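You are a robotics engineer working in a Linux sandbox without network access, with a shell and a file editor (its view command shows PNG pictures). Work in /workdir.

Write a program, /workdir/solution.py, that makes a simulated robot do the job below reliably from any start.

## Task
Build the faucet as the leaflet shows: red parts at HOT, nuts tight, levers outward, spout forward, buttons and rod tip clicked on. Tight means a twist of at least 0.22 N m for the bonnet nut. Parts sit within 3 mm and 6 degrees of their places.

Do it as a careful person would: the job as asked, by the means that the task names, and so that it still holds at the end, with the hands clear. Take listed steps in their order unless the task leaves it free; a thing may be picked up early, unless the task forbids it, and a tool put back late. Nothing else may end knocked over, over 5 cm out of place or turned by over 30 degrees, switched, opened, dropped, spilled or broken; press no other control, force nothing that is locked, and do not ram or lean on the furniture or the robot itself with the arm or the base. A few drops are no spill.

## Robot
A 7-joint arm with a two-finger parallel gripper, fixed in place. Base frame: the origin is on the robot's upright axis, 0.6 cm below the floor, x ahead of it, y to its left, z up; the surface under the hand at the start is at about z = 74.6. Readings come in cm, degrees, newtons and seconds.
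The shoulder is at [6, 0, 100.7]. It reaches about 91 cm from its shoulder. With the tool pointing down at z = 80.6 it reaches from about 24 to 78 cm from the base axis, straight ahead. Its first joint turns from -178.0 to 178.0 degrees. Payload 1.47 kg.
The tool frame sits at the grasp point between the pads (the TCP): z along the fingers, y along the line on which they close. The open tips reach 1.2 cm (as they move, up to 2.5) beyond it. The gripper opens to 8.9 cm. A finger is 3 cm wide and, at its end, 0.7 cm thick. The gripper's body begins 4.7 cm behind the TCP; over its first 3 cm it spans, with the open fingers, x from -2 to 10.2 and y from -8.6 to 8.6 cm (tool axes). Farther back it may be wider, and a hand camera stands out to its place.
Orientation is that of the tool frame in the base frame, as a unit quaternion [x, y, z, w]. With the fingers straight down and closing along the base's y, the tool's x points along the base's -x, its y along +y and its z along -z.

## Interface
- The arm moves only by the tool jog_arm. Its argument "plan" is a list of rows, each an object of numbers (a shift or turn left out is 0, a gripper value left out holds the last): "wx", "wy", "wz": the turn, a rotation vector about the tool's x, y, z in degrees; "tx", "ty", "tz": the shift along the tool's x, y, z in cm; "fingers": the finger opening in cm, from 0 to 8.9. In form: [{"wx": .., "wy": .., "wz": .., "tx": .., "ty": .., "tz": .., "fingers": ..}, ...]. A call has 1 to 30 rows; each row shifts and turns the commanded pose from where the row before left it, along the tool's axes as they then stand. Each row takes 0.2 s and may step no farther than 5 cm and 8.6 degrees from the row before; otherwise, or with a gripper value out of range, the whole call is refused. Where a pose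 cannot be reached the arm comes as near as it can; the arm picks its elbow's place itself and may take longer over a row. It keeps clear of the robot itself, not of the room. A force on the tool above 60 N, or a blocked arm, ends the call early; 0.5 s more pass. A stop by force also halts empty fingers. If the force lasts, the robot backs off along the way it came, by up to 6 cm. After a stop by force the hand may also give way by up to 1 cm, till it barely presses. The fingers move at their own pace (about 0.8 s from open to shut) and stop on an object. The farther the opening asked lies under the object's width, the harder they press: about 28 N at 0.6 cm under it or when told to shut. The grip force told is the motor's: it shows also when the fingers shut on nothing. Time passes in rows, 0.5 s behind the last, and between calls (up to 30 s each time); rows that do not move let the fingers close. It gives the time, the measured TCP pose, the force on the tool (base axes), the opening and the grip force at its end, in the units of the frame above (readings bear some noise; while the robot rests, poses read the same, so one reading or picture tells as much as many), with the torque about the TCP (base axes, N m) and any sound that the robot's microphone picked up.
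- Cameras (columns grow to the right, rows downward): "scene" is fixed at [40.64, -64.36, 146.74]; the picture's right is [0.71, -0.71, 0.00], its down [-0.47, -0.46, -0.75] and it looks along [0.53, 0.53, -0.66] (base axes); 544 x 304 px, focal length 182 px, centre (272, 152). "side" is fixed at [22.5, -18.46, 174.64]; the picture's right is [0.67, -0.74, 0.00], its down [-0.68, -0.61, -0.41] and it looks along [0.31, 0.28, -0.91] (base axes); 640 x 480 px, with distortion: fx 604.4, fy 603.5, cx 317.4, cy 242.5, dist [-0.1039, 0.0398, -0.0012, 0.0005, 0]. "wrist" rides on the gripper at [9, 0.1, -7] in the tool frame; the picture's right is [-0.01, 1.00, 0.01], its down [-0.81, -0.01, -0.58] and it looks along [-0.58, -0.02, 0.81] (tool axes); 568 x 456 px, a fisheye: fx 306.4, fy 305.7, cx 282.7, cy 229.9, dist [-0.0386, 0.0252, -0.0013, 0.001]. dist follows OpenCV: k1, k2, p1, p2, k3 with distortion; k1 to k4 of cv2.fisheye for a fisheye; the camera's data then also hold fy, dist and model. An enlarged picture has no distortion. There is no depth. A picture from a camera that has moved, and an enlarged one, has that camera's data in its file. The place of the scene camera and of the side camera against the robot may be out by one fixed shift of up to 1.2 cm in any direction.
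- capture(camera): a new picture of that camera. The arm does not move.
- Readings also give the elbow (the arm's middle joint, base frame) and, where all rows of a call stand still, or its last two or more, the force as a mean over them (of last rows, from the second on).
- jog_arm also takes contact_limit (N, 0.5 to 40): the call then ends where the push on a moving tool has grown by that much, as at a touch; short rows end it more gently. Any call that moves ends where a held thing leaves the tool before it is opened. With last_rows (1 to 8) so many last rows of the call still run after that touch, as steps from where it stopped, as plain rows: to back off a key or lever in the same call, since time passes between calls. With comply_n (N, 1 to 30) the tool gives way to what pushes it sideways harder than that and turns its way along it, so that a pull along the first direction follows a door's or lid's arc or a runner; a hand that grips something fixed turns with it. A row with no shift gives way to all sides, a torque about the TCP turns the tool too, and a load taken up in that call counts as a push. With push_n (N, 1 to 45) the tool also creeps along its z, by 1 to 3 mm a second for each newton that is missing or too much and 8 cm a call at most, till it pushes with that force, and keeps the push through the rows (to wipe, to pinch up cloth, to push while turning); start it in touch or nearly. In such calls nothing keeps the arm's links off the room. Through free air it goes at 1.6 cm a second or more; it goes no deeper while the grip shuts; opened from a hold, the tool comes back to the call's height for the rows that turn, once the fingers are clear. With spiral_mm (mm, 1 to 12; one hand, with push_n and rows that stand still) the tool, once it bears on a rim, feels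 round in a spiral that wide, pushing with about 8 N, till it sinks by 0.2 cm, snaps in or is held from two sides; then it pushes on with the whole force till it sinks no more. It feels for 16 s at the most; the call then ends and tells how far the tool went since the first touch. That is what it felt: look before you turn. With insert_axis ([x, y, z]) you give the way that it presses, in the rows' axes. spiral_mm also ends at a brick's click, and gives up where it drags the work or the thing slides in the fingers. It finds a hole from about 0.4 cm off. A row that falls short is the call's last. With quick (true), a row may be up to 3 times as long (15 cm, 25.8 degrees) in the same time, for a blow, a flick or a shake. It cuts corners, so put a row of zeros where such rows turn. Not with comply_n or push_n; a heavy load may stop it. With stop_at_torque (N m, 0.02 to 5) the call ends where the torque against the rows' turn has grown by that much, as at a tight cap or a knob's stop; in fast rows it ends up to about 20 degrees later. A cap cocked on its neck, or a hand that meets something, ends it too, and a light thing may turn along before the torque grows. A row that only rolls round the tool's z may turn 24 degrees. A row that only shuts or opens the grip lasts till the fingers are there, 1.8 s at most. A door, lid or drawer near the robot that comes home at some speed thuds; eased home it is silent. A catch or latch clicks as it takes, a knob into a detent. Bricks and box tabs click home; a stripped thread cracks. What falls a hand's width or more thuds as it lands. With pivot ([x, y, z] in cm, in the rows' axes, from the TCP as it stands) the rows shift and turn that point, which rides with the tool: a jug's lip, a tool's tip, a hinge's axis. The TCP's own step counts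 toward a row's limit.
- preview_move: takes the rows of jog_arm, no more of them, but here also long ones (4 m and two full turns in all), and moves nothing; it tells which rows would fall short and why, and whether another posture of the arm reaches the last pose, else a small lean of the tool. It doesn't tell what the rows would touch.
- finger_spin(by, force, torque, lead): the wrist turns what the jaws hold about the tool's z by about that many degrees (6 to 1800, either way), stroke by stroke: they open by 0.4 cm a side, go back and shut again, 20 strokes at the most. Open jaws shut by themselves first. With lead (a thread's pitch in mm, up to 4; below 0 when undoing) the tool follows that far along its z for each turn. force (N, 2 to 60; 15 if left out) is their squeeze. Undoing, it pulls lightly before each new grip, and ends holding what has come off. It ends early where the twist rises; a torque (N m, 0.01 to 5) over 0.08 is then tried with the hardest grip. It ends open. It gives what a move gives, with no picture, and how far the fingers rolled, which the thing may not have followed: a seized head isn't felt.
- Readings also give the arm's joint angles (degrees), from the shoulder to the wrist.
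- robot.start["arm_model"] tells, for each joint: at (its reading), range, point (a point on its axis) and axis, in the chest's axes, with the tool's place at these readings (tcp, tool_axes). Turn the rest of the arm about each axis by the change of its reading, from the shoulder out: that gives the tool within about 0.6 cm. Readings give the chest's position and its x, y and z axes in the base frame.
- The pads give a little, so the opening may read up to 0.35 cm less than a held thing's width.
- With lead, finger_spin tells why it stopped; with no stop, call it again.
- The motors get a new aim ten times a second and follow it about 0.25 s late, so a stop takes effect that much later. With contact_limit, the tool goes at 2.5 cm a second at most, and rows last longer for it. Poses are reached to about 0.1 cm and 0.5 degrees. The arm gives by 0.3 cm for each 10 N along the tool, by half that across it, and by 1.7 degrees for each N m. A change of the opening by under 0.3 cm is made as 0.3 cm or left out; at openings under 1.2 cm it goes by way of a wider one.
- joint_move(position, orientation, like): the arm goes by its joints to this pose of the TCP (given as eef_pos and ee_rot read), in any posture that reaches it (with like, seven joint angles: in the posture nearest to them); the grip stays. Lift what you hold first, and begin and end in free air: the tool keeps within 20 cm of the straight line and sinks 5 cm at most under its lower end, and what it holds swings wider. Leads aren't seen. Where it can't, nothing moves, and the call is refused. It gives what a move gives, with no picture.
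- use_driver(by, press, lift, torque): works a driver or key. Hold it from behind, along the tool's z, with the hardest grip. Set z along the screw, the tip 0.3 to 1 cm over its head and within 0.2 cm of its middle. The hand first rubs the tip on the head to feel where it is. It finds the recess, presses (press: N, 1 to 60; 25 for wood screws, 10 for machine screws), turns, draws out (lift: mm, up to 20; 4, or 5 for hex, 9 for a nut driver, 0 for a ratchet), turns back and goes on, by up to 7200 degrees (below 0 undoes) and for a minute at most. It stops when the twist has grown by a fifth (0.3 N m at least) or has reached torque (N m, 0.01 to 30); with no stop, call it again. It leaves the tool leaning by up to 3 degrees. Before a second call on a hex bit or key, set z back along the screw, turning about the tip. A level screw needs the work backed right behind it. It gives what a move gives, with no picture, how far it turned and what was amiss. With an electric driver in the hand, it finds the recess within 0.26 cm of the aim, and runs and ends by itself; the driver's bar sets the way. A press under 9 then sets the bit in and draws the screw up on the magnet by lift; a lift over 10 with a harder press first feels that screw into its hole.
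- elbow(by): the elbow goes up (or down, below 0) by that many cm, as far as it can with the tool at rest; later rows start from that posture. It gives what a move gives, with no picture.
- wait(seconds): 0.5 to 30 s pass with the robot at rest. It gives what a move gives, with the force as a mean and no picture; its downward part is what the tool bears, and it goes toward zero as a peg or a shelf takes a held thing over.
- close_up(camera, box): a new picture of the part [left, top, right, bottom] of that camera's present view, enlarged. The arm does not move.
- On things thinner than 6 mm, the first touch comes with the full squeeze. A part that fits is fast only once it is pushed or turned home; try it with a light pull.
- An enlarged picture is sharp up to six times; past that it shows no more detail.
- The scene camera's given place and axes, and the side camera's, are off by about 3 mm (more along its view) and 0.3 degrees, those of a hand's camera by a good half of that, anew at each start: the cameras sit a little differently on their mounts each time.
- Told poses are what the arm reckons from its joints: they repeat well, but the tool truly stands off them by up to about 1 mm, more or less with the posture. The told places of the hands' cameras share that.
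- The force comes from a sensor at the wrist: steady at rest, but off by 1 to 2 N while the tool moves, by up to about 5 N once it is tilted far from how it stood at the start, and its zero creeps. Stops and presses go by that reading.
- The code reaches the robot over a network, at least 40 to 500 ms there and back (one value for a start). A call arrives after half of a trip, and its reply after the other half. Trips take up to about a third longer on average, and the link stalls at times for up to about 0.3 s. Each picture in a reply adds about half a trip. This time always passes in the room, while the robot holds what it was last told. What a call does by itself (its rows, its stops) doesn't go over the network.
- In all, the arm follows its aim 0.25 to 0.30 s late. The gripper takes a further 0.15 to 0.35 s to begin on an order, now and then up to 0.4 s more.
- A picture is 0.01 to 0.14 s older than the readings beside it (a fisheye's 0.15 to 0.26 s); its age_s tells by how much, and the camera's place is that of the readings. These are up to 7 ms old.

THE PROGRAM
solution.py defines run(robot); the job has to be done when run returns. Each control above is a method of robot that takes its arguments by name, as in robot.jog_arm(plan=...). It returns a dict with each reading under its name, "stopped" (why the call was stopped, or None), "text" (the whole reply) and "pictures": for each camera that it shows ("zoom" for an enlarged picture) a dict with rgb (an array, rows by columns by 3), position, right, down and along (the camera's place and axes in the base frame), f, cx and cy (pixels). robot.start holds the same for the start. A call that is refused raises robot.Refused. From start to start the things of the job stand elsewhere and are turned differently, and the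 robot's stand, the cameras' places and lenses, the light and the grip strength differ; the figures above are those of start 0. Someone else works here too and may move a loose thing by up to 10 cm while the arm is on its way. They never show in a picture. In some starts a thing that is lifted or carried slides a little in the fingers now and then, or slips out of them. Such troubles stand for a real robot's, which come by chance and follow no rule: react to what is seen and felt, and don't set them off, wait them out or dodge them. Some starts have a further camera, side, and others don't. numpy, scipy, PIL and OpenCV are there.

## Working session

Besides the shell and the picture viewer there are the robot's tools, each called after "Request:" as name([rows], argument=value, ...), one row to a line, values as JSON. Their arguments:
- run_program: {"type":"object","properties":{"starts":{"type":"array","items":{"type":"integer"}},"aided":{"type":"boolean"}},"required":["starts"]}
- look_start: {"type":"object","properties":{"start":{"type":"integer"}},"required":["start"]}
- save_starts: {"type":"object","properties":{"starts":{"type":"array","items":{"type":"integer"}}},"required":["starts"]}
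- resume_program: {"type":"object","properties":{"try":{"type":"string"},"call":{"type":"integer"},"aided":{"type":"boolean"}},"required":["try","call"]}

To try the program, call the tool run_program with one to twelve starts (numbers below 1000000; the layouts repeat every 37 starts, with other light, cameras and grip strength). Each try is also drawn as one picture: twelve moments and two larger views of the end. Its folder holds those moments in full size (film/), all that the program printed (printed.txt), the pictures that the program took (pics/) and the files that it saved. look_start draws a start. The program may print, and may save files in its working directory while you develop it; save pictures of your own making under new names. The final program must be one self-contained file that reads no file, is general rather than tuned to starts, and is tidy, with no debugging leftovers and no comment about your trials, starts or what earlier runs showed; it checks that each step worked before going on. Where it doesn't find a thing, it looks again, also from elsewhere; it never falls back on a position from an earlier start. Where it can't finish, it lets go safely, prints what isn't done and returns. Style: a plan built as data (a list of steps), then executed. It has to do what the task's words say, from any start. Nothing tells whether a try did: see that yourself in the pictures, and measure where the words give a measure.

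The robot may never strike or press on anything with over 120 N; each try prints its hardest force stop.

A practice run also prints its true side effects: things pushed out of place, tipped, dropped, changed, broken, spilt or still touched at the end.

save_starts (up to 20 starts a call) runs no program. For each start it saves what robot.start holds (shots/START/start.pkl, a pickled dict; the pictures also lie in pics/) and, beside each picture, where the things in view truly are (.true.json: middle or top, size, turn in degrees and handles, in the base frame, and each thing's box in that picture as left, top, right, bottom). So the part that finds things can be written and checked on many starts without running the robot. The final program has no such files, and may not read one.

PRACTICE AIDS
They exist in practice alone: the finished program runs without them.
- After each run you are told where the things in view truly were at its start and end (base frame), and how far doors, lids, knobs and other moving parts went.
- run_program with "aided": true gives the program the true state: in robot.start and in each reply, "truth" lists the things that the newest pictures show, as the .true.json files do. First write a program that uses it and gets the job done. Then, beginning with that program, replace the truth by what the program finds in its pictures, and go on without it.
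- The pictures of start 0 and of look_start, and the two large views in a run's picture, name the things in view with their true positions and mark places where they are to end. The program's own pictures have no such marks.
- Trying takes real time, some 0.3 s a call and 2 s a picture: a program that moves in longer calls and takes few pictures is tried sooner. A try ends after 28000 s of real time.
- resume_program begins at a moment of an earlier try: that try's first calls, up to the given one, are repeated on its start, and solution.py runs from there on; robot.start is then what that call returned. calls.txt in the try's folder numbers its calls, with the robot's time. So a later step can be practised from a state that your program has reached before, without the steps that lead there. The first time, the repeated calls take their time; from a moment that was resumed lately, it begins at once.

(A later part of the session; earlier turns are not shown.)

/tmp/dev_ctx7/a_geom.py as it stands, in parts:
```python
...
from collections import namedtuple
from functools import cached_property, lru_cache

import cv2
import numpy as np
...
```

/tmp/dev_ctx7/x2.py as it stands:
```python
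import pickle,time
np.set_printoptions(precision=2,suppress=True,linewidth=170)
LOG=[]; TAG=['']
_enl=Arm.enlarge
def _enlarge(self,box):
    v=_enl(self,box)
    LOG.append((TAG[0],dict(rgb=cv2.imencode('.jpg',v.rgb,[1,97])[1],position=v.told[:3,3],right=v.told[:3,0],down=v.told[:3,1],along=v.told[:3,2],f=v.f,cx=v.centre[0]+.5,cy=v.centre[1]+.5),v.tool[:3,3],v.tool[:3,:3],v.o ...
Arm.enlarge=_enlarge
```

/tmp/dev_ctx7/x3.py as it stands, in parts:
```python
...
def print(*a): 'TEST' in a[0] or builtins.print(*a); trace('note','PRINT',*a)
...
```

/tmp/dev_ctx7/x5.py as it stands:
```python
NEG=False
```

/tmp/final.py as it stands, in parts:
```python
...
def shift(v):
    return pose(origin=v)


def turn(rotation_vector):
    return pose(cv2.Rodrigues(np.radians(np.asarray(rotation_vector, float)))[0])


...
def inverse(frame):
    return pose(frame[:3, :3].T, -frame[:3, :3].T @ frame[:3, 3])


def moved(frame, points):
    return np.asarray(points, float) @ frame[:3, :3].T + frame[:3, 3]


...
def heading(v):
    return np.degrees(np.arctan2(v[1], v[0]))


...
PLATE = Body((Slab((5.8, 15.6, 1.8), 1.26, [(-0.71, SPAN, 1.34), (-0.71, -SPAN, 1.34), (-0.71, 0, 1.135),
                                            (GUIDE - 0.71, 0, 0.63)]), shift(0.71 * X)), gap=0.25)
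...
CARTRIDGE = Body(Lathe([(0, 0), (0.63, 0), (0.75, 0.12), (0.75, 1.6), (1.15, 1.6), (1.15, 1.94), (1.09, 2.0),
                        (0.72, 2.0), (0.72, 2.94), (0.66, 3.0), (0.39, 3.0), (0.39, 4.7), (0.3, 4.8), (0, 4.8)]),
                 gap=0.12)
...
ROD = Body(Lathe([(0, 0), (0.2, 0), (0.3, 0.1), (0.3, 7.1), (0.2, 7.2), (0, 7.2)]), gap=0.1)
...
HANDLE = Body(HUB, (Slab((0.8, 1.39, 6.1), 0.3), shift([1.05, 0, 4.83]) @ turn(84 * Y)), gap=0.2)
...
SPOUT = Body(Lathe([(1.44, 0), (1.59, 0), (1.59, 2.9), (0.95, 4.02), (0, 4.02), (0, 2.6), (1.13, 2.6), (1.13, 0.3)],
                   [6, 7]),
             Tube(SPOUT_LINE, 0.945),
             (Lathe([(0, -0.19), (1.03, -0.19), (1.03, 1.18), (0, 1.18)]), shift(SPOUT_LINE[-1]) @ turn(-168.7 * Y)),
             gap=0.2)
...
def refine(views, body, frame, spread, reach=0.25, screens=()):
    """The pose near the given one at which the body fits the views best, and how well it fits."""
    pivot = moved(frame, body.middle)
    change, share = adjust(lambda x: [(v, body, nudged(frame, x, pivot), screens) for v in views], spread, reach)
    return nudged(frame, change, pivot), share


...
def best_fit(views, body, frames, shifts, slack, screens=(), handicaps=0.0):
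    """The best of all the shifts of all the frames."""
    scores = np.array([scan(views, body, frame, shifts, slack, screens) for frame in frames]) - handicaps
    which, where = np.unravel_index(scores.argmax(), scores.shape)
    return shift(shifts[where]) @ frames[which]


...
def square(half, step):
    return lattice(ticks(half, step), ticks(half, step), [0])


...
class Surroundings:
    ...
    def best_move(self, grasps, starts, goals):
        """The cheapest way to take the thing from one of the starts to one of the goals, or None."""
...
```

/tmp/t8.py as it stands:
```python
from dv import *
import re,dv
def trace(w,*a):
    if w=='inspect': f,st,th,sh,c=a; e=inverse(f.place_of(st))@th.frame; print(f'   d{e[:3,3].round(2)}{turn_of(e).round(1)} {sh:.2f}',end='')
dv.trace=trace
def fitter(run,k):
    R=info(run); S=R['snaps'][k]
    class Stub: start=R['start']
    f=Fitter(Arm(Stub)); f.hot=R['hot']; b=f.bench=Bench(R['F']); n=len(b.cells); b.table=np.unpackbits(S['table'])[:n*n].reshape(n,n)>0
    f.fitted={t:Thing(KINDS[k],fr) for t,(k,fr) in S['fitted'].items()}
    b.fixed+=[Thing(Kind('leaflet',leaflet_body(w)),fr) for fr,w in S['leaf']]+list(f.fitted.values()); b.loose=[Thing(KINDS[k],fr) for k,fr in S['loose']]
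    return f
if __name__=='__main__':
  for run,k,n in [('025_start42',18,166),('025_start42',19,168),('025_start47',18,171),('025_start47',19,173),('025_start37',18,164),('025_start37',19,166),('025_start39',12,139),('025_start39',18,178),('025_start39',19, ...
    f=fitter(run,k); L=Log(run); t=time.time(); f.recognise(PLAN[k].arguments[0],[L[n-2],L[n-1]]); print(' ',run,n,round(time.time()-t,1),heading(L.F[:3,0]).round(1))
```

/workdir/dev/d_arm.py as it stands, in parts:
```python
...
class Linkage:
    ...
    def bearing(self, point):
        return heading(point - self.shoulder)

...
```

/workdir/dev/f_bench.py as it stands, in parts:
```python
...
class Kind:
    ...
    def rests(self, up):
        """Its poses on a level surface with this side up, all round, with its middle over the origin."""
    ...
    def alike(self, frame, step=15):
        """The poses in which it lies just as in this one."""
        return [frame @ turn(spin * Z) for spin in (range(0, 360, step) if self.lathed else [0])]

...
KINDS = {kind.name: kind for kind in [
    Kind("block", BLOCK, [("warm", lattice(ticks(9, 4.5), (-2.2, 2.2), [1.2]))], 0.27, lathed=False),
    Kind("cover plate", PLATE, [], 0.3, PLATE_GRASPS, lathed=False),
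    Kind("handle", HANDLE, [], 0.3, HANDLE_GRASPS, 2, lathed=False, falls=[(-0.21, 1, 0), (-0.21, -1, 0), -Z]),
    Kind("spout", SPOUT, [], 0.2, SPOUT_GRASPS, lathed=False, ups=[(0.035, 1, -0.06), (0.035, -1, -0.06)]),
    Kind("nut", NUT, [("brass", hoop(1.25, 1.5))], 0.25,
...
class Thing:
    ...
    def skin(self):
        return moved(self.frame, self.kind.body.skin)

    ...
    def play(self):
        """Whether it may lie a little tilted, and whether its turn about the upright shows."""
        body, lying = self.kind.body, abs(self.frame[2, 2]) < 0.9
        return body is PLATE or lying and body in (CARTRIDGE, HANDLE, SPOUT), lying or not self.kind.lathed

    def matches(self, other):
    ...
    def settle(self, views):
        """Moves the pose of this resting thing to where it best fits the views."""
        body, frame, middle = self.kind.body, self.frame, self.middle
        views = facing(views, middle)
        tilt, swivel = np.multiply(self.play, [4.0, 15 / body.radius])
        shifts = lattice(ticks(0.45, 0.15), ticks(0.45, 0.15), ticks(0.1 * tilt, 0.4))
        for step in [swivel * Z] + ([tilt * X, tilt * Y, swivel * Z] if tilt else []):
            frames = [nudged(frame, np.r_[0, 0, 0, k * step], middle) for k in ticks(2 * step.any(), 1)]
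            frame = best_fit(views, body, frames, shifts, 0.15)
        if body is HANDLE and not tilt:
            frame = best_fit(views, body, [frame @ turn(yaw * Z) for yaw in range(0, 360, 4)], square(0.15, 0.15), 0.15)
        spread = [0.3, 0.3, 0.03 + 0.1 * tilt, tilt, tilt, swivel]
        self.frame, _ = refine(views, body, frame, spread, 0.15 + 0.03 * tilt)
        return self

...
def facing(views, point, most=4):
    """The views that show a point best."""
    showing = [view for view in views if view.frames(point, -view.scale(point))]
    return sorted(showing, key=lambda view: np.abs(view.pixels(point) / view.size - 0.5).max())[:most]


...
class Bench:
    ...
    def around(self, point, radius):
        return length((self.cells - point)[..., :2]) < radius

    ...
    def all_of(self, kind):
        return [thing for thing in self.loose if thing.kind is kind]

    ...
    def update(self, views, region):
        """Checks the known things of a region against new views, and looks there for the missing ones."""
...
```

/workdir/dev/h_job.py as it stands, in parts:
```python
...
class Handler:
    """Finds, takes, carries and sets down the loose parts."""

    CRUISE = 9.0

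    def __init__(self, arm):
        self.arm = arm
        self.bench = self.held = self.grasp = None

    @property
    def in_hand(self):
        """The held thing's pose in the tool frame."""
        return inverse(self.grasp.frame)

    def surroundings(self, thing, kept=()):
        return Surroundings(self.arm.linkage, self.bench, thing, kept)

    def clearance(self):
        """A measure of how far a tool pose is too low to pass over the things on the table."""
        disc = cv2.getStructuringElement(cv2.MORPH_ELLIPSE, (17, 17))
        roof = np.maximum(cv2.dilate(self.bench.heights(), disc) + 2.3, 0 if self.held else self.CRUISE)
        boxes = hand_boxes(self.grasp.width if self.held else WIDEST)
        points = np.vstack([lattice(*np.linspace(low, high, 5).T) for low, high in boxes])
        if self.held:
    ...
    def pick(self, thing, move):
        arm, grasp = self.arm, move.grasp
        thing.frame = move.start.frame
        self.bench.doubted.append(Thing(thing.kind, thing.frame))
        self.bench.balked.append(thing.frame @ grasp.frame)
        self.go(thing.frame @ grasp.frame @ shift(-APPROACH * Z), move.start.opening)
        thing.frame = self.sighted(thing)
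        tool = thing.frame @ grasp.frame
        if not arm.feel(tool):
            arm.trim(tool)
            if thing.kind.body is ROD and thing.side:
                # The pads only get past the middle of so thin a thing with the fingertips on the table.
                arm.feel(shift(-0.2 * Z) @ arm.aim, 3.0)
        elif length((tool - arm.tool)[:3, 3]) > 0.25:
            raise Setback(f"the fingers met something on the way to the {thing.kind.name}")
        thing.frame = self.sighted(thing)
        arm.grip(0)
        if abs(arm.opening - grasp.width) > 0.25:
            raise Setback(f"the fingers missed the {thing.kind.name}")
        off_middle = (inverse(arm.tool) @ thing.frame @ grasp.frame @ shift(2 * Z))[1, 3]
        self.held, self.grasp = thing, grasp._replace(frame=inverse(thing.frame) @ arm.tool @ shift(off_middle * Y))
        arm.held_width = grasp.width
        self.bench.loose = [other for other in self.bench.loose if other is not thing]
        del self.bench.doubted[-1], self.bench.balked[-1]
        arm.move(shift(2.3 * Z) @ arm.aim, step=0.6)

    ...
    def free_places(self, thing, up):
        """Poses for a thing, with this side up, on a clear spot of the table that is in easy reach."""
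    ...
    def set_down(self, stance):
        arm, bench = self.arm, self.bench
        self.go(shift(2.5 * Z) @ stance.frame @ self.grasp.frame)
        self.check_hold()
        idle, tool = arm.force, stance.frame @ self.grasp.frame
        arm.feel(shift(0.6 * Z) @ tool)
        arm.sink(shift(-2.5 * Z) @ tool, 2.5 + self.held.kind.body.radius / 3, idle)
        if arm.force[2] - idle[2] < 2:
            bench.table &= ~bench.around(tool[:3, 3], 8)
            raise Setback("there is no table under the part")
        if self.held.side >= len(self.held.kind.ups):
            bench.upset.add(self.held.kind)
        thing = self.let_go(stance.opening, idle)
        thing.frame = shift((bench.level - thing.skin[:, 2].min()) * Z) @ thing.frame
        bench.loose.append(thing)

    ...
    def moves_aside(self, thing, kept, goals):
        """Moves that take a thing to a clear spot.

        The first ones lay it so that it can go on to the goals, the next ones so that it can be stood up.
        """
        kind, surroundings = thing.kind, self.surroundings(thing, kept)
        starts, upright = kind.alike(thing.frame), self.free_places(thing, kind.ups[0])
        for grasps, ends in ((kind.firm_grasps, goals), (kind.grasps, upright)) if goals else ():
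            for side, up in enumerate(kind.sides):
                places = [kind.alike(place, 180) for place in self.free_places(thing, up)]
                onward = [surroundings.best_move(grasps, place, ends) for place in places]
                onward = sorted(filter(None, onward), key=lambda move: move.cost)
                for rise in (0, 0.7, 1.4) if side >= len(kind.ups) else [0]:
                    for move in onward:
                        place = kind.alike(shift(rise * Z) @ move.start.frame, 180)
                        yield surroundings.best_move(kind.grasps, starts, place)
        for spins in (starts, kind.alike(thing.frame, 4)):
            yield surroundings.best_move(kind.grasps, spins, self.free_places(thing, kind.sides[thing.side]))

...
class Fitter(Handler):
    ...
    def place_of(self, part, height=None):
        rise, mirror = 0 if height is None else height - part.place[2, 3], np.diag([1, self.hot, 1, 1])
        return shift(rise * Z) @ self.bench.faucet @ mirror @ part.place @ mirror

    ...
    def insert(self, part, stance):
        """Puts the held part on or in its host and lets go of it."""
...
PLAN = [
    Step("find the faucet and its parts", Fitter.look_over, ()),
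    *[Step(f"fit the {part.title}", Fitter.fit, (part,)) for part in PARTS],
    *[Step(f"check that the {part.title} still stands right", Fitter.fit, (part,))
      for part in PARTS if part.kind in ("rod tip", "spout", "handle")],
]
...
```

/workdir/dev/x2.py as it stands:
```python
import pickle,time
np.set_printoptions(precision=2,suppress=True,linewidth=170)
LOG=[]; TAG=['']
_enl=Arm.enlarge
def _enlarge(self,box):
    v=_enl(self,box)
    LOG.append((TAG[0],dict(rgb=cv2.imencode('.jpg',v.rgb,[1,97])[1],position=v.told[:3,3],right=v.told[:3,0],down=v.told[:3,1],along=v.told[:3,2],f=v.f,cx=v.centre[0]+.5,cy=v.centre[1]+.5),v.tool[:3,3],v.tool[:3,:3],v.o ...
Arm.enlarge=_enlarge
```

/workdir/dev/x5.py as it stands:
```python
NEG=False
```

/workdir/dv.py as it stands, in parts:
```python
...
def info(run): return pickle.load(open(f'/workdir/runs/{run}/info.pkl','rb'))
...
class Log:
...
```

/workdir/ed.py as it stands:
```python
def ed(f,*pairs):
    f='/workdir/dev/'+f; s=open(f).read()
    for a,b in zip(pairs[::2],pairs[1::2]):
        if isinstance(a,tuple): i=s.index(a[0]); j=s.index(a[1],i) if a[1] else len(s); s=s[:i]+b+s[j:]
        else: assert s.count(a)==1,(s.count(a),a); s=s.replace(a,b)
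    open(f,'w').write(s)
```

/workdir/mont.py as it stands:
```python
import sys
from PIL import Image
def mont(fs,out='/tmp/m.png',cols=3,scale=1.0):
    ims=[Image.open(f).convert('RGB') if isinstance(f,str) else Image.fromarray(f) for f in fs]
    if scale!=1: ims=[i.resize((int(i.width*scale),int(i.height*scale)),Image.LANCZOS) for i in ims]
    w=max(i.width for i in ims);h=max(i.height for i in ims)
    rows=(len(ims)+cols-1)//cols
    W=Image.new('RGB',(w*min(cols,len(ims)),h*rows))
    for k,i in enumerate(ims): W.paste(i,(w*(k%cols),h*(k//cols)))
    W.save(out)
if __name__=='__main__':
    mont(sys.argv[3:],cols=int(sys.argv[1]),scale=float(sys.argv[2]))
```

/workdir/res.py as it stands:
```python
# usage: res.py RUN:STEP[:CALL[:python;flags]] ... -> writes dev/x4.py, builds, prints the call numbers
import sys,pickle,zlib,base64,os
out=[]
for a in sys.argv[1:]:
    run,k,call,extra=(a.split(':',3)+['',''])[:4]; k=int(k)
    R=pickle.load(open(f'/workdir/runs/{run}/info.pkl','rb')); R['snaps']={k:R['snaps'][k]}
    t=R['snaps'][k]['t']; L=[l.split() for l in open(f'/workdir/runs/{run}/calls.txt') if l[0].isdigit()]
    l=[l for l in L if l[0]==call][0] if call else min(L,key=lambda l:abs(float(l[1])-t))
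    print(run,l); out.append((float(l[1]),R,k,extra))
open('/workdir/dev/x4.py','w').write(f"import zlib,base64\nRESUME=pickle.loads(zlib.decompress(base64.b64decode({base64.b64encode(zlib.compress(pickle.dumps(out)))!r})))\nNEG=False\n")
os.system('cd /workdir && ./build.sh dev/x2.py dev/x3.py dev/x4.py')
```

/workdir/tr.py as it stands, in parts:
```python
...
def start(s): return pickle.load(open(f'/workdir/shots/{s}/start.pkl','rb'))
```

```bash
cd /workdir && ./py - <<'E'
from ed import ed
ed('f_bench.py',
"""        body, lying = self.kind.body, abs(self.frame[2, 2]) < 0.9
        return body is PLATE or lying and body in (CARTRIDGE, HANDLE, SPOUT), lying or not self.kind.lathed
""","""        body = self.kind.body
        if abs(self.frame[2, 2]) < 0.9:
            return body in (CARTRIDGE, HANDLE, SPOUT), True
        return body is PLATE or body is ROD and self.frame[2, 2] < 0.9999, not self.kind.lathed
""",
"""        body, frame, middle = self.kind.body, self.frame, self.middle
        views = facing(views, middle)
        tilt, swivel = np.multiply(self.play, [4.0, 15 / body.radius])
""","""        body, middle = self.kind.body, self.middle
        views = facing(views, middle)
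        if body is ROD and not self.side:
            leans = square(8, 2)
            frames = [shift(middle) @ turn(lean) @ shift(-ROD.middle) for lean in leans]
            self.frame = best_fit(views, ROD, frames, square(0.4, 0.1), 0.08, handicaps=0.06 * leans.any(1)[:, None])
        frame, (tilt, swivel) = self.frame, np.multiply(self.play, [4.0, 15 / body.radius])
""")
E
cat > /tmp/t23.py <<'E'
import sys; sys.path.insert(0,'/tmp')
from t8 import *
import re,os
for run in sys.argv[1:]:
    T=open(f'/workdir/runs/{run}/trace.txt').read(); L=Log(run); F=L.F
    n,sc,p=re.findall(r'\[(\d+)\|\d+\] take rod sc([.\d]+) s0 @\[(.*?)\]',T)[0]
    f=fitter(run,8); b=f.bench; n=int(n); p=moved(F,np.array(p.split(),float)); kind=KINDS['rod']
    b.loose=[t for t in b.loose if t.kind is not kind]; t0=time.time()
    b.update([L[n-2],L[n-1]],b.around(p,kind.body.radius+6))
    for t in b.all_of(kind):
        out=f'{run} {sc} -> {t.score:.2f} lean {np.degrees(t.frame[:2,2]).round(1)} z {t.frame[2,3]-b.level:.2f} {time.time()-t0:.0f}s'
        for k in (0,1):
            tilt,sw=t.play
            fr,sh=refine([L[n+k]],ROD,t.frame,[0.15, 0.15, 0.01 + 0.05 * tilt, tilt, tilt, sw],0.2+0.1*tilt,[]); t.frame=fr
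            out+=f' | {np.degrees(fr[:2,2]).round(1)} {sh:.2f}'
        print(out)
E
./py /tmp/t23.py 046_start57 046_start59 044_start49 039_start80 041_start23 046_start51 044_start53
```

```text
046_start57 0.28 -> 0.54 lean [6.5 2.4] z 1.27 7s | [5.3 1.8] 0.74 | [5.9 1.2] 0.75
046_start59 0.41 -> 0.41 lean [0. 0.] z 1.21 5s | [0. 0.] 0.94 | [0. 0.] 0.91
044_start49 0.42 -> 0.40 lean [0. 0.] z 1.19 3s | [0. 0.] 0.95 | [0. 0.] 0.91
039_start80 0.45 -> 0.41 lean [0. 0.] z 1.20 6s | [0. 0.] 0.77 | [0. 0.] 0.82
041_start23 0.46 -> 0.47 lean [-0.2 -0.1] z 1.19 6s | [-0.2 -0.1] 0.88 | [-0.2 -0.1] 0.82
046_start51 0.46 -> 0.44 lean [0. 0.] z 1.20 3s | [0. 0.] 0.83 | [0. 0.] 0.85
044_start53 0.50 -> 0.51 lean [0. 0.] z 1.20 6s | [0. 0.] 0.79 | [0. 0.] 0.88
```

```bash
cd /workdir && cat > /tmp/t24.py <<'E'
# plan-only: how many regrasps until a fallen part can be fitted
import sys; sys.path.insert(0,'/tmp')
from t8 import *
rng=np.random.default_rng(1)
for k,name in [(8,'rod'),(7,'nut'),(9,'rod tip'),(14,'red button'),(4,'red cartridge'),(3,'seat'),(10,'ring'),(12,'handle')]:
  kind=KINDS[name]; part=PLAN[k].arguments[0]
  for si,up in list(enumerate(kind.sides))[1:]:
    out=[]; t0=time.time()
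    for trial in range(4):
      f=fitter('046_start57',k); b=f.bench; b.loose=[t for t in b.loose if t.kind is not kind]
      goals=kind.alike(f.place_of(part,part.release)); spot=moved(b.faucet,[-7,-49,-3])
      R=kind.rests(up)[0]; ax=R[:3,2] if abs(R[2,2])<.9 else R[:3,0]
      th=Thing(kind,shift(spot)@turn((f.arm.linkage.bearing(spot)+90*trial-heading(ax))*Z)@R); s=''
      for n in range(5):
        m=f.surroundings(th).best_move(kind.firm_grasps,kind.alike(th.frame),goals)
        if m: s+=f'F{m.cost:.0f}'; break
        m=next(filter(None,f.moves_aside(th,(),goals)),None)
        if not m: s+='X'; break
        th=Thing(kind,m.goal.frame); dz=th.skin[:,2].min()-b.level; th.frame=shift(-dz*Z)@th.frame; s+=f's{th.side}({m.cost:.0f},{dz:.1f})'
      out.append(s)
    print(name,si,out,f'{time.time()-t0:.0f}s')
E
./py /tmp/t24.py; ./py res.py '046_start57:8::LAST=10'
```

```text
rod 1 ['F9', 'F9', 's1(9,0.0)F9', 'F9'] 2s
nut 1 ['F7', 'F4', 'F9', 'F4'] 2s
nut 2 ['s1(17,0.7)F4', 's1(17,0.7)F4', 's1(17,0.7)F4', 's1(17,0.7)F4'] 14s
rod tip 1 ['F7', 'F6', 's1(5,0.0)F6', 'F6'] 3s
rod tip 2 ['s1(15,0.7)F6', 's1(15,0.7)F6', 's1(15,0.7)F6', 's1(15,0.7)F6'] 30s
red button 1 ['s1(11,0.0)F16', 'F16', 'F16', 'F16'] 12s
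red button 2 ['s1(17,1.4)F16', 's1(17,1.4)F16', 's1(17,1.4)F16', 's1(17,1.4)F16'] 34s
red cartridge 1 ['F10', 'F11', 'F13', 'F8'] 2s
red cartridge 2 ['s1(5,0.0)F8', 's1(5,0.0)F8', 's1(5,0.0)F7', 's1(5,0.0)F8'] 11s
seat 1 ['F26', 'F26', 's1(9,0.0)F26', 'F26'] 5s
ring 1 ['s1(8,0.0)s1(5,0.0)s1(5,0.0)s1(5,0.0)s1(5,0.0)', 's1(3,0.0)s1(3,0.0)s1(3,0.0)s1(3,0.0)s1(3,0.0)', 's1(5,0.0)s1(5,0.0)s1(5,0.0)s1(5,0.0)s1(5,0.0)', 's1(3,0.0)s1(3,0.0)s1(3,0.0)s1(3,0.0)s1(3,0.0)'] 126s
handle 1 ['s0(14,0.0)F2', 's0(14,0.0)F2', 's1(6,0.0)s0(14,0.0)F2', 's0(14,0.0)F2'] 18s
handle 2 ['s0(14,0.0)F2', 's0(14,0.0)F2', 's2(6,0.0)s0(14,0.0)F2', 's0(14,0.0)F2'] 19s
handle 3 ['s1(10,0.0)s0(14,0.0)F2', 's1(17,0.7)s0(14,0.0)F2', 's1(10,0.0)s0(14,0.0)F2', 's1(13,0.7)s0(14,0.0)F2'] 60s
046_start57 ['667', '932.9', 's', 'jog_arm']
```

```bash
cd /workdir && ./py - <<'E'
from ed import ed
ed('h_job.py',
"""        for grasps, ends in ((kind.firm_grasps, goals), (kind.grasps, upright)) if goals else ():
            for side, up in enumerate(kind.sides):
                places = [kind.alike(place, 180) for place in self.free_places(thing, up)]
                onward = [surroundings.best_move(grasps, place, ends) for place in places]
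                onward = sorted(filter(None, onward), key=lambda move: move.cost)
                for rise in (0, 0.7, 1.4) if side >= len(kind.ups) else [0]:
                    for move in onward:
                        place = kind.alike(shift(rise * Z) @ move.start.frame, 180)
                        yield surroundings.best_move(kind.grasps, starts, place)
""","""        rises = (0, 0.7, 1.4) if thing.fallen else [0]
        for grasps, ends in ((kind.firm_grasps, goals), (kind.grasps, upright)) if goals else ():
            for rise, up in product(rises, kind.sides):
                places = [kind.alike(place, 180) for place in self.free_places(thing, up)]
                onward = [surroundings.best_move(grasps, place, ends) for place in places]
                for move in sorted(filter(None, onward), key=lambda move: move.cost):
                    place = kind.alike(shift(rise * Z) @ move.start.frame, 180)
                    yield surroundings.best_move(kind.grasps, starts, place)
""",
"        if self.held.side >= len(self.held.kind.ups):\n","        if self.held.fallen:\n")
ed('a_geom.py',"from functools import cached_property, lru_cache\n","from functools import cached_property, lru_cache\nfrom itertools import product\n")
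ed('f_bench.py',
"""    @property
    def play(self):
""","""    @property
    def fallen(self):
        return self.side >= len(self.kind.ups)

    @property
    def play(self):
""","        if body is ROD and not self.side:","        if body is ROD and not self.fallen:")
ed('h_job.py',"if thing.kind.body is ROD and thing.side:","if thing.kind.body is ROD and thing.fallen:")
E
sed -i 's/for trial in range(4)/for trial in (0,2)/' /tmp/t24.py; ./py /tmp/t24.py; ./py res.py '046_start57:8::LAST=10'
```

```text
rod 1 ['F9', 's1(9,0.0)F9'] 2s
nut 1 ['F7', 'F9'] 1s
nut 2 ['s1(17,0.7)F4', 's1(17,0.7)F4'] 9s
rod tip 1 ['F7', 's1(5,0.0)F6'] 2s
rod tip 2 ['s1(15,0.7)F6', 's1(15,0.7)F6'] 20s
red button 1 ['s1(11,0.0)F16', 'F16'] 7s
red button 2 ['s1(17,1.4)F16', 's1(17,1.4)F16'] 18s
red cartridge 1 ['F10', 'F13'] 1s
red cartridge 2 ['s1(5,0.0)F8', 's1(5,0.0)F7'] 4s
seat 1 ['F26', 's1(9,0.0)F26'] 3s
ring 1 ['s1(8,0.0)s0(11,1.4)F4', 's0(13,1.4)F4'] 18s
handle 1 ['s0(14,0.0)F2', 's0(19,1.4)F2'] 13s
handle 2 ['s0(14,0.0)F2', 's0(19,1.4)F2'] 13s
handle 3 ['s1(10,0.0)s0(14,0.0)F2', 's1(10,0.0)s0(14,0.0)F2'] 28s
046_start57 ['667', '932.9', 's', 'jog_arm']
```

Request:
resume_program(try="046_start57", call=667)

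```text
start 57: the program ran to its end; ended at 1246 s after 251 calls; force stops 0; side effects: none; picture: runs/047_start57/film.png
truly, at the start (base frame, cm): cover plate middle [61.9, 13.8, 74.4], turned -114.0 degrees; valve seat middle [55.3, 38.1, 74.2], turned 10.0 degrees; hot cartridge middle [37.7, 3.0, 75.9], turned 48.0 degrees; faucet handle middle [46.0, 38.5, 76.7], turned -19.0 degrees; valve seat middle [37.3, 9.6, 74.2], turned -11.0 degrees; cold cartridge middle [62.9, -17.5, 75.9], turned -136.0 degrees; faucet handle middle [32.5, 39.2, 76.7], turned 139.0 degrees; spout ring middle [60.1, -6.4, 74.0], turned -63.0 degrees; spout middle [46.0, -29.7, 74.8], turned 62.0 degrees; lift rod middle [45.0, -21.8, 78.3], turned -80.0 degrees; bonnet nut middle [29.3, 14.9, 74.3], turned 140.0 degrees; hot index button middle [36.3, -20.0, 74.3], turned -94.0 degrees; bonnet nut middle [35.2, 30.9, 74.3], turned -143.0 degrees; cold index button middle [30.7, -2.0, 74.3], turned -97.0 degrees; lift rod tip middle [31.3, -10.9, 74.4], turned 128.0 degrees; parts block middle [44.3, -19.4, 75.4], turned -80.0 degrees
truly, at the end (base frame, cm): cover plate middle [45.3, 7.9, 77.4], turned -86.0 degrees; valve seat middle [45.1, 2.8, 78.4], turned -28.0 degrees; hot cartridge middle [44.3, 13.0, 81.6], turned 67.0 degrees; faucet handle middle [46.0, 38.5, 76.7], turned -19.0 degrees; valve seat middle [44.3, 12.9, 78.4], turned 10.0 degrees; cold cartridge middle [45.1, 2.8, 81.6], turned -117.0 degrees; faucet handle middle [32.5, 39.2, 76.7], turned 139.0 degrees; spout ring middle [60.1, -6.4, 74.0], turned -63.0 degrees; spout middle [46.0, -29.7, 74.8], turned 62.0 degrees; lift rod middle [47.3, 8.1, 80.1], turned -93.0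 degrees; bonnet nut middle [44.3, 13.0, 80.7], turned -177.0 degrees; hot index button middle [36.3, -20.0, 74.3], turned -94.0 degrees; bonnet nut middle [45.1, 2.8, 80.7], turned -171.0 degrees; cold index button middle [30.7, -2.0, 74.3], turned -97.0 degrees; lift rod tip middle [47.3, 8.1, 83.7], turned 133.0 degrees; parts block middle [44.3, -19.4, 75.4], turned -80.0 degrees
done
```

```bash
cd /workdir && python3 tv.py 047_start57 | cut -c1-130 | head -14; ./build.sh dev/x2.py dev/x3.py dev/x5.py; python3 tv.py 046_start56 'lift rod' 6 | cut -c1-130; python3 tv.py 046_start59 '12 HOT handle' 4 | cut -c1-130; python3 tv.py 046_start60 'HOT button' 20 | cut -c1-150
```

```text
[0|1] ===== 8 lift rod 942.2 1 1
[0|1] search rod
[3|18] joint_move refused
[3|20] joint_move refused
[20|96] take rod sc.52 s0 @[-1.9 -29.7 1.9] cost .0+.1+.0 lean0 to[3 0 0] []
[21|101] sighted rod d[-.05 .09 -.02] .88 
[22|107] sighted rod d[-.07 -.02 -.05] .81 
[23|123] hold kept[0 .02 -.02][-.2 .1 0] .44 slid[.1 .03 -.03][-.3 .8 0] .53
[24|125] host posts d[-.04 0 0] .53
[24|136] sunk left .01 at[2.6 -.03 .01] F[-2 -1 10]
[26|150] inspect d[0 0 0][-.4 -.1 -4.3] .40 col1.00
[26|151] ===== 9 rod tip 1137.3 155 35
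[27|157] joint_move refused
[28|160] take rod tip sc.53 s0 @[-14.8 -17.7 -2.1] cost .0+.0+.5 lean0 to[3 0 6] []
[90|663] ===== 8 lift rod 870.6 913 108
[90|663] search rod
[93|676] search rod
[113|773] take rod sc.45 s0 @[1.8 -31.3 1.8] cost .0+.0+.0 lean0 to[3 0 0] []
[114|778] sighted rod d[.01 -.02 0] .90 
[115|781] sighted rod d[-.04 .01 0] .89 
[135|1069] ===== 12 HOT handle 1335.8 1294 140
[137|1078] take handle sc.55 s0 @[.2 29.3 .2] cost .8+.9+.8 lean15 to[0 5 2] []
[138|1084] sighted handle d[-.01 -.01 0] .66 
[139|1088] sighted handle d[.01 -.03 .01] .53 
[136|1115] ===== 14 HOT button 1487.5 1431 141
[138|1123] take red button sc.65 s0 @[-11.3 -28.9 -2.2] cost .0+.0+1.7 lean0 to[0 5 8] []
[139|1129] sighted red button d[-.04 -.02 0] .94 
[140|1133] sighted red button d[-.02 -.03 0] .90 
[141|1151] hold kept[0 -.02 .02][0 .1 0] .70 slid[.01 -.02 .02][.1 .3 0] .70
[142|1153] host handle d[.02 -.03 0] .79
[142|1162] sunk left .31 at[.05 5.12 7.96] F[-2 -3 10]
[142|1164] ! jog_arm stopped in row 3: it sank and bears again, or is held from t snap [0 -.4 -.1] w 1.89 before [0 -1.2 .3] [-.05 0 -.01] at [0 5 11]
[142|1166] spiral left -.17 at[-.03 5.1 7.48] F[-2 -2 10]
[144|1179] inspect d[-.02 .1 -.03][-.1 0 0] .78 col1.00
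```

```bash
cd /workdir && ./py - <<'E'
from dv import *
import os,re
R=info('046_start56'); F=R['F']
for k in range(1,10):
    print(k,[(n,moved(inverse(F)@fr,KINDS[n].body.middle).round(1).tolist()) for n,fr in R['snaps'][k]['loose'] if n in('rod','block','seat')])
from collections import Counter
want=Counter({k:v.count for k,v in KINDS.items()})
for r in sorted(os.listdir('runs')):
    if re.match(r'0(39|40|41|44|46)_',r):
        R=info(r); m=want-Counter(n for n,_ in R['snaps'][1]['loose'])
        if m: print(r,dict(m))
E
```

```text
1 [('block', [0.7, -27.6, -1.2]), ('seat', [-19.1, 15.1, -2.3]), ('seat', [-10.9, -22.3, -2.3]), ('rod', [1.8, -31.4, 1.8])]
2 [('block', [0.7, -27.6, -1.2]), ('seat', [-10.9, -22.3, -2.3]), ('rod', [1.8, -31.4, 1.8]), ('seat', [-19.1, 15.0, -2.3])]
3 [('block', [0.7, -27.6, -1.2]), ('seat', [-10.9, -22.3, -2.3]), ('rod', [1.8, -31.4, 1.8])]
4 [('block', [0.7, -27.6, -1.3])]
5 [('block', [0.7, -27.6, -1.3]), ('rod', [-15.3, -7.9, 0.6])]
6 [('block', [0.7, -27.6, -1.3]), ('rod', [-15.3, -7.9, 0.6])]
7 [('block', [0.7, -27.6, -1.3]), ('rod', [-15.3, -7.9, 0.6])]
8 [('block', [0.7, -27.6, -1.3])]
9 [('block', [0.7, -27.5, -1.3])]
040_start12 {'blue cartridge': 1}
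040_start13 {'red cartridge': 1}
040_start16 {'red cartridge': 1}
040_start17 {'red cartridge': 1}
041_start21 {'cover plate': 1, 'spout': 1, 'red cartridge': 1, 'red button': 1, 'blue button': 1, 'seat': 1}
041_start24 {'block': 1, 'cover plate': 1, 'spout': 1, 'nut': 1, 'red cartridge': 1, 'blue cartridge': 1, 'red button': 1, 'seat': 1, 'rod tip': 1, 'rod': 1}
044_start49 {'blue cartridge': 1}
046_start57 {'rod': 1}
```

Request:
run_program(starts=[86,89,90,91,94,95,98])

```text
start 86: the program ran to its end; ended at 1975 s after 1509 calls; force stops 0; side effects: none; picture: runs/048_start86/film.png
truly, at the start (base frame, cm): cover plate middle [37.3, 28.1, 75.0], turned 139.0 degrees; valve seat middle [63.8, 25.6, 74.8], turned 122.0 degrees; hot cartridge middle [64.0, 48.6, 76.5], turned -44.0 degrees; faucet handle middle [0.3, 61.8, 77.2], turned 25.0 degrees; valve seat middle [30.0, 67.5, 74.8], turned 52.0 degrees; cold cartridge middle [25.6, 38.4, 75.1], turned -28.0 degrees; faucet handle middle [39.3, 57.8, 77.2], turned -62.0 degrees; spout ring middle [30.0, 40.0, 74.5], turned 33.0 degrees; spout middle [81.0, 33.8, 75.4], turned 87.0 degrees; lift rod middle [64.6, 36.6, 78.9], turned -44.0 degrees; bonnet nut middle [19.5, 67.0, 74.9], turned -153.0 degrees; hot index button middle [23.9, 50.5, 74.9], turned -60.0 degrees; bonnet nut middle [57.3, 25.8, 74.9], turned 70.0 degrees; cold index button middle [58.8, 34.5, 74.9], turned -93.0 degrees; lift rod tip middle [53.3, 30.5, 75.0], turned 39.0 degrees
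truly, at the end (base frame, cm): cover plate middle [38.7, 48.6, 78.0], turned -39.0 degrees; valve seat middle [42.3, 44.8, 79.0], turned 144.0 degrees; hot cartridge middle [34.4, 51.2, 82.1], turned -23.0 degrees; faucet handle middle [44.4, 43.2, 82.1], turned -39.0 degrees; valve seat middle [34.4, 51.2, 79.0], turned 41.0 degrees; cold cartridge middle [42.4, 44.8, 82.1], turned 26.0 degrees; faucet handle middle [32.4, 52.8, 82.1], turned 141.0 degrees; spout ring middle [38.4, 48.0, 79.3], turned -22.0 degrees; spout middle [35.8, 44.9, 85.9], turned -40.0 degrees; lift rod middle [40.0, 50.0, 80.7], turned -23.0 degrees; bonnet nut middle [34.4, 51.2, 81.3], turned -105.0 degrees; hot index button middle [34.3, 51.2, 85.4], turned -53.0 degrees; bonnet nut middle [42.3, 44.8, 81.3], turned 137.0 degrees; cold index button middle [42.4, 44.8, 85.4], turned -102.0 degrees; lift rod tip middle [40.0, 50.0, 84.2], turned 0.0 degrees; parts block middle [62.5, 39.7, 76.0], turned -35.0 degrees
done

start 89: the program ran to its end; ended at 1876 s after 1444 calls; force stops 0; side effects: none; picture: runs/048_start89/film.png
truly, at the start (base frame, cm): cover plate middle [41.1, 31.4, 75.4], turned -10.0 degrees; valve seat middle [65.6, 15.0, 75.2], turned 76.0 degrees; hot cartridge middle [61.6, 19.8, 76.9], turned 129.0 degrees; faucet handle middle [18.5, 66.2, 77.7], turned 60.0 degrees; valve seat middle [69.1, 15.1, 75.2], turned 32.0 degrees; cold cartridge middle [66.5, 40.7, 76.9], turned 1.0 degrees; faucet handle middle [39.9, 55.7, 77.7], turned 46.0 degrees; spout ring middle [33.7, 50.9, 75.0], turned 52.0 degrees; spout middle [83.3, 24.1, 76.7], turned -142.0 degrees; lift rod middle [80.0, 21.2, 79.3], turned -39.0 degrees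; bonnet nut middle [25.0, 39.9, 75.3], turned 151.0 degrees; hot index button middle [67.1, 10.2, 75.3], turned -102.0 degrees; bonnet nut middle [55.4, 25.9, 75.3], turned -157.0 degrees; cold index button middle [53.4, 55.1, 75.3], turned 145.0 degrees; lift rod tip middle [27.4, 57.1, 75.4], turned -170.0 degrees
truly, at the end (base frame, cm): cover plate middle [51.5, 40.0, 78.4], turned -44.0 degrees; valve seat middle [47.3, 43.0, 79.4], turned 126.0 degrees; hot cartridge middle [47.3, 43.0, 82.6], turned 161.0 degrees; faucet handle middle [56.6, 34.2, 82.6], turned -44.0 degrees; valve seat middle [54.7, 36.0, 79.4], turned 51.0 degrees; cold cartridge middle [54.7, 36.0, 82.6], turned 1.0 degrees; faucet handle middle [45.5, 44.8, 82.6], turned 135.0 degrees; spout ring middle [51.0, 39.5, 79.8], turned 25.0 degrees; spout middle [48.1, 36.7, 86.3], turned -45.0 degrees; lift rod middle [52.8, 41.4, 81.1], turned -7.0 degrees; bonnet nut middle [54.7, 36.0, 81.7], turned 107.0 degrees; hot index button middle [47.3, 43.1, 85.9], turned -41.0 degrees; bonnet nut middle [47.3, 43.0, 81.7], turned -88.0 degrees; cold index button middle [54.7, 36.0, 85.9], turned 102.0 degrees; lift rod tip middle [52.8, 41.4, 84.6], turned 147.0 degrees; parts block middle [78.1, 22.8, 76.4], turned -39.0 degrees
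cover plate: the part slipped out of the fingers
done

start 90: the program ran to its end; ended at 1767 s after 1414 calls; force stops 0; side effects: none; picture: runs/048_start90/film.png
truly, at the start (base frame, cm): cover plate middle [32.5, 57.1, 75.0], turned -114.0 degrees; valve seat middle [16.5, 49.8, 74.8], turned -99.0 degrees; hot cartridge middle [66.0, 26.1, 76.5], turned -143.0 degrees; faucet handle middle [6.6, 62.5, 77.3], turned 124.0 degrees; valve seat middle [22.1, 54.7, 74.8], turned -170.0 degrees; cold cartridge middle [63.3, 47.5, 76.5], turned -74.0 degrees; faucet handle middle [34.0, 74.8, 77.3], turned -153.0 degrees; spout ring middle [49.6, 53.5, 74.6], turned 172.0 degrees; spout middle [72.3, 20.2, 75.4], turned -173.0 degrees; lift rod middle [72.7, 28.2, 78.9], turned -97.0 degrees; bonnet nut middle [50.8, 24.3, 74.9], turned -58.0 degrees; hot index button middle [23.9, 41.7, 74.9], turned 119.0 degrees; bonnet nut middle [26.2, 30.7, 74.9], turned 71.0 degrees; cold index button middle [54.8, 15.8, 74.9], turned 139.0 degrees; lift rod tip middle [33.2, 33.7, 75.0], turned 111.0 degrees; parts block middle [71.9, 32.4, 76.0], turned -37.0 degrees
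truly, at the end (base frame, cm): cover plate middle [41.5, 42.4, 78.0], turned -42.0 degrees; valve seat middle [44.8, 38.5, 79.0], turned -120.0 degrees; hot cartridge middle [37.3, 45.4, 82.1], turned 174.0 degrees; faucet handle middle [46.8, 36.8, 82.1], turned -43.0 degrees; valve seat middle [37.3, 45.4, 79.0], turned -179.0 degrees; cold cartridge middle [44.9, 38.5, 82.1], turned -71.0 degrees; faucet handle middle [35.4, 47.1, 82.2], turned 138.0 degrees; spout ring middle [41.1, 42.0, 79.4], turned 176.0 degrees; spout middle [38.3, 38.9, 85.9], turned -43.0 degrees; lift rod middle [42.8, 43.8, 80.7], turned -79.0 degrees; bonnet nut middle [44.8, 38.5, 81.3], turned -10.0 degrees; hot index button middle [37.3, 45.4, 85.4], turned 122.0 degrees; bonnet nut middle [37.3, 45.3, 81.3], turned 133.0 degrees; cold index button middle [44.9, 38.5, 85.4], turned 142.0 degrees; lift rod tip middle [42.8, 43.8, 84.2], turned 39.0 degrees; parts block middle [71.9, 32.4, 76.0], turned -37.0 degrees
done

start 91: the program ran to its end; ended at 2283 s after 1381 calls; force stops 0; side effects: none; picture: runs/048_start91/film.png
truly, at the start (base frame, cm): cover plate middle [19.7, 35.3, 75.0], turned -60.0 degrees; valve seat middle [33.2, 22.7, 74.8], turned 88.0 degrees; hot cartridge middle [23.3, 39.1, 75.1], turned 7.0 degrees; faucet handle middle [11.9, 48.0, 77.2], turned 113.0 degrees; valve seat middle [2.1, 58.0, 74.8], turned 106.0 degrees; cold cartridge middle [35.2, 14.8, 76.5], turned -165.0 degrees; faucet handle middle [20.0, 65.3, 77.2], turned -9.0 degrees; spout ring middle [46.5, 11.5, 74.5], turned -90.0 degrees; spout middle [60.8, 21.7, 75.4], turned -29.0 degrees; lift rod middle [58.2, 33.7, 78.9], turned -143.0 degrees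; bonnet nut middle [15.9, 51.1, 74.9], turned -38.0 degrees; hot index button middle [7.7, 38.8, 74.9], turned 140.0 degrees; bonnet nut middle [15.7, 60.4, 74.9], turned 162.0 degrees; cold index button middle [26.9, 24.3, 74.9], turned -59.0 degrees; lift rod tip middle [42.2, 29.2, 75.0], turned 10.0 degrees; parts block middle [55.5, 36.6, 76.0], turned -35.0 degrees
truly, at the end (base frame, cm): cover plate middle [29.4, 44.7, 78.0], turned -40.0 degrees; valve seat middle [32.8, 40.9, 79.0], turned 95.0 degrees; hot cartridge middle [25.0, 47.4, 82.1], turned 18.0 degrees; faucet handle middle [23.0, 49.0, 82.1], turned 141.0 degrees; valve seat middle [25.0, 47.4, 79.0], turned 75.0 degrees; cold cartridge middle [32.9, 40.9, 82.1], turned -145.0 degrees; faucet handle middle [34.8, 39.3, 82.1], turned -40.0 degrees; spout ring middle [28.9, 44.2, 79.3], turned -55.0 degrees; spout middle [26.2, 41.1, 85.9], turned -42.0 degrees; lift rod middle [30.6, 46.1, 80.7], turned -123.0 degrees; bonnet nut middle [25.0, 47.4, 81.3], turned -38.0 degrees; hot index button middle [25.0, 47.4, 85.4], turned 132.0 degrees; bonnet nut middle [32.8, 40.9, 81.3], turned 168.0 degrees; cold index button middle [32.9, 40.9, 85.4], turned -84.0 degrees; lift rod tip middle [30.6, 46.1, 84.2], turned 46.0 degrees; parts block middle [55.5, 36.6, 76.0], turned -35.0 degrees
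done

start 94: the program ran to its end; ended at 1969 s after 1518 calls; force stops 0; side effects: fa handle0 on the floor; picture: runs/048_start94/film.png
truly, at the start (base frame, cm): cover plate middle [61.9, 13.8, 74.4], turned -114.0 degrees; valve seat middle [55.3, 38.1, 74.2], turned 10.0 degrees; hot cartridge middle [37.7, 3.0, 75.9], turned 48.0 degrees; faucet handle middle [46.0, 38.5, 76.7], turned -19.0 degrees; valve seat middle [37.3, 9.6, 74.2], turned -11.0 degrees; cold cartridge middle [62.9, -17.5, 75.9], turned -136.0 degrees; faucet handle middle [32.5, 39.2, 76.7], turned 139.0 degrees; spout ring middle [60.1, -6.4, 74.0], turned -63.0 degrees; spout middle [43.9, -26.1, 75.4], turned -149.0 degrees; lift rod middle [46.6, -21.2, 78.3], turned -84.0 degrees; bonnet nut middle [29.3, 14.9, 74.3], turned 140.0 degrees; hot index button middle [36.3, -20.0, 74.3], turned -94.0 degrees; bonnet nut middle [35.2, 30.9, 74.3], turned -143.0 degrees; cold index button middle [30.7, -2.0, 74.3], turned -97.0 degrees; lift rod tip middle [31.3, -10.9, 74.4], turned 128.0 degrees
truly, at the end (base frame, cm): cover plate middle [45.5, 8.0, 77.4], turned -86.0 degrees; valve seat middle [45.1, 2.8, 78.4], turned -28.0 degrees; hot cartridge middle [44.3, 13.0, 81.6], turned 67.0 degrees; faucet handle middle [38.9, -56.3, 1.4], turned 164.0 degrees; valve seat middle [44.3, 13.0, 78.4], turned 8.0 degrees; cold cartridge middle [45.1, 2.8, 81.6], turned -117.0 degrees; faucet handle middle [44.1, 15.5, 81.5], turned 95.0 degrees; spout ring middle [44.7, 7.9, 78.8], turned -29.0 degrees; spout middle [40.7, 7.6, 85.3], turned -86.0 degrees; lift rod middle [47.3, 8.1, 80.1], turned -21.0 degrees; bonnet nut middle [44.3, 13.0, 80.7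], turned 144.0 degrees; hot index button middle [36.3, -20.0, 74.3], turned -94.0 degrees; bonnet nut middle [45.1, 2.8, 80.7], turned -156.0 degrees; cold index button middle [30.7, -2.0, 74.3], turned -97.0 degrees; lift rod tip middle [47.4, 8.1, 83.7], turned -168.0 degrees; parts block middle [46.2, -18.3, 75.4], turned -84.0 degrees
HOT bonnet nut: the part slipped out of the fingers
HOT handle: the part slipped out of the fingers
HOT handle: the part slipped out of the fingers
FAILED no handle was found

start 95: the program ran to its end; ended at 2232 s after 1321 calls; force stops 0; side effects: none; picture: runs/048_start95/film.png
truly, at the start (base frame, cm): cover plate middle [43.7, 14.5, 75.0], turned -59.0 degrees; valve seat middle [53.4, 43.7, 74.8], turned -99.0 degrees; hot cartridge middle [61.5, 2.3, 76.5], turned 50.0 degrees; faucet handle middle [41.5, 71.2, 77.2], turned 90.0 degrees; valve seat middle [59.7, -7.2, 74.8], turned -103.0 degrees; cold cartridge middle [54.6, 31.9, 76.5], turned -6.0 degrees; faucet handle middle [34.8, 60.5, 77.2], turned -159.0 degrees; spout ring middle [32.2, 32.8, 74.5], turned 19.0 degrees; spout middle [69.0, 9.7, 75.4], turned -47.0 degrees; lift rod middle [68.3, 18.8, 78.9], turned -10.0 degrees; bonnet nut middle [48.3, 49.7, 74.9], turned 178.0 degrees; hot index button middle [52.2, 8.8, 74.9], turned -131.0 degrees; bonnet nut middle [27.1, 38.9, 74.9], turned 57.0 degrees; cold index button middle [40.8, 7.3, 74.9], turned -41.0 degrees; lift rod tip middle [52.9, 21.9, 75.0], turned -115.0 degrees
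truly, at the end (base frame, cm): cover plate middle [46.2, 31.5, 78.0], turned -51.0 degrees; valve seat middle [42.4, 35.0, 79.0], turned -97.0 degrees; hot cartridge middle [42.4, 35.1, 82.1], turned 90.0 degrees; faucet handle middle [50.5, 25.1, 82.1], turned -51.0 degrees; valve seat middle [48.8, 27.2, 79.0], turned -41.0 degrees; cold cartridge middle [48.9, 27.2, 82.1], turned -12.0 degrees; faucet handle middle [40.7, 37.0, 82.1], turned 130.0 degrees; spout ring middle [45.6, 31.1, 79.3], turned 27.0 degrees; spout middle [42.4, 28.6, 85.9], turned -51.0 degrees; lift rod middle [47.6, 32.8, 80.7], turned 13.0 degrees; bonnet nut middle [48.8, 27.2, 81.3], turned 139.0 degrees; hot index button middle [42.4, 35.1, 85.4], turned -77.0 degrees; bonnet nut middle [42.4, 35.1, 81.3], turned 62.0 degrees; cold index button middle [48.9, 27.1, 85.4], turned -62.0 degrees; lift rod tip middle [47.6, 32.8, 84.2], turned -45.0 degrees; parts block middle [66.1, 21.6, 76.0], turned -31.0 degrees
spout ring: the ring is no longer where it was
done

start 98: the program ran to its end; ended at 1842 s after 1447 calls; force stops 0; side effects: none; picture: runs/048_start98/film.png
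truly, at the start (base frame, cm): cover plate middle [33.6, 9.0, 75.2], turned -81.0 degrees; valve seat middle [40.2, -0.7, 75.0], turned -49.0 degrees; hot cartridge middle [27.5, -13.8, 76.7], turned 15.0 degrees; faucet handle middle [56.4, 6.8, 77.5], turned 95.0 degrees; valve seat middle [56.2, 27.4, 75.0], turned 179.0 degrees; cold cartridge middle [38.9, -17.7, 76.7], turned -155.0 degrees; faucet handle middle [52.9, 46.5, 77.5], turned 11.0 degrees; spout ring middle [63.3, 22.7, 74.8], turned -130.0 degrees; spout middle [59.6, -16.9, 76.0], turned 58.0 degrees; lift rod middle [63.3, -9.0, 79.1], turned 151.0 degrees; bonnet nut middle [33.2, -10.1, 75.1], turned 129.0 degrees; hot index button middle [33.9, -15.6, 75.1], turned 22.0 degrees; bonnet nut middle [46.0, 36.4, 75.1], turned -37.0 degrees; cold index button middle [38.3, 25.3, 75.1], turned 49.0 degrees; lift rod tip middle [43.9, -12.6, 75.2], turned 136.0 degrees; parts block middle [64.8, -5.4, 76.2], turned -91.0 degrees
truly, at the end (base frame, cm): cover plate middle [48.0, 8.5, 78.2], turned -90.0 degrees; valve seat middle [47.4, 13.6, 79.2], turned -52.0 degrees; hot cartridge middle [47.5, 13.6, 82.3], turned 59.0 degrees; faucet handle middle [47.5, 16.1, 82.3], turned 90.0 degrees; valve seat middle [47.3, 3.4, 79.2], turned 145.0 degrees; cold cartridge middle [47.4, 3.4, 82.3], turned -125.0 degrees; faucet handle middle [47.3, 0.8, 82.3], turned -92.0 degrees; spout ring middle [47.4, 8.4, 79.6], turned -162.0 degrees; spout middle [43.3, 8.5, 86.1], turned -91.0 degrees; lift rod middle [50.0, 8.4, 80.9], turned 166.0 degrees; bonnet nut middle [47.3, 3.4, 81.5], turned 109.0 degrees; hot index button middle [47.4, 13.6, 85.6], turned 82.0 degrees; bonnet nut middle [47.4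, 13.6, 81.5], turned -46.0 degrees; cold index button middle [47.4, 3.3, 85.6], turned -41.0 degrees; lift rod tip middle [50.0, 8.4, 84.4], turned 120.0 degrees; parts block middle [64.8, -5.4, 76.2], turned -91.0 degrees
COLD seat: the seat is no longer where it was
done
```

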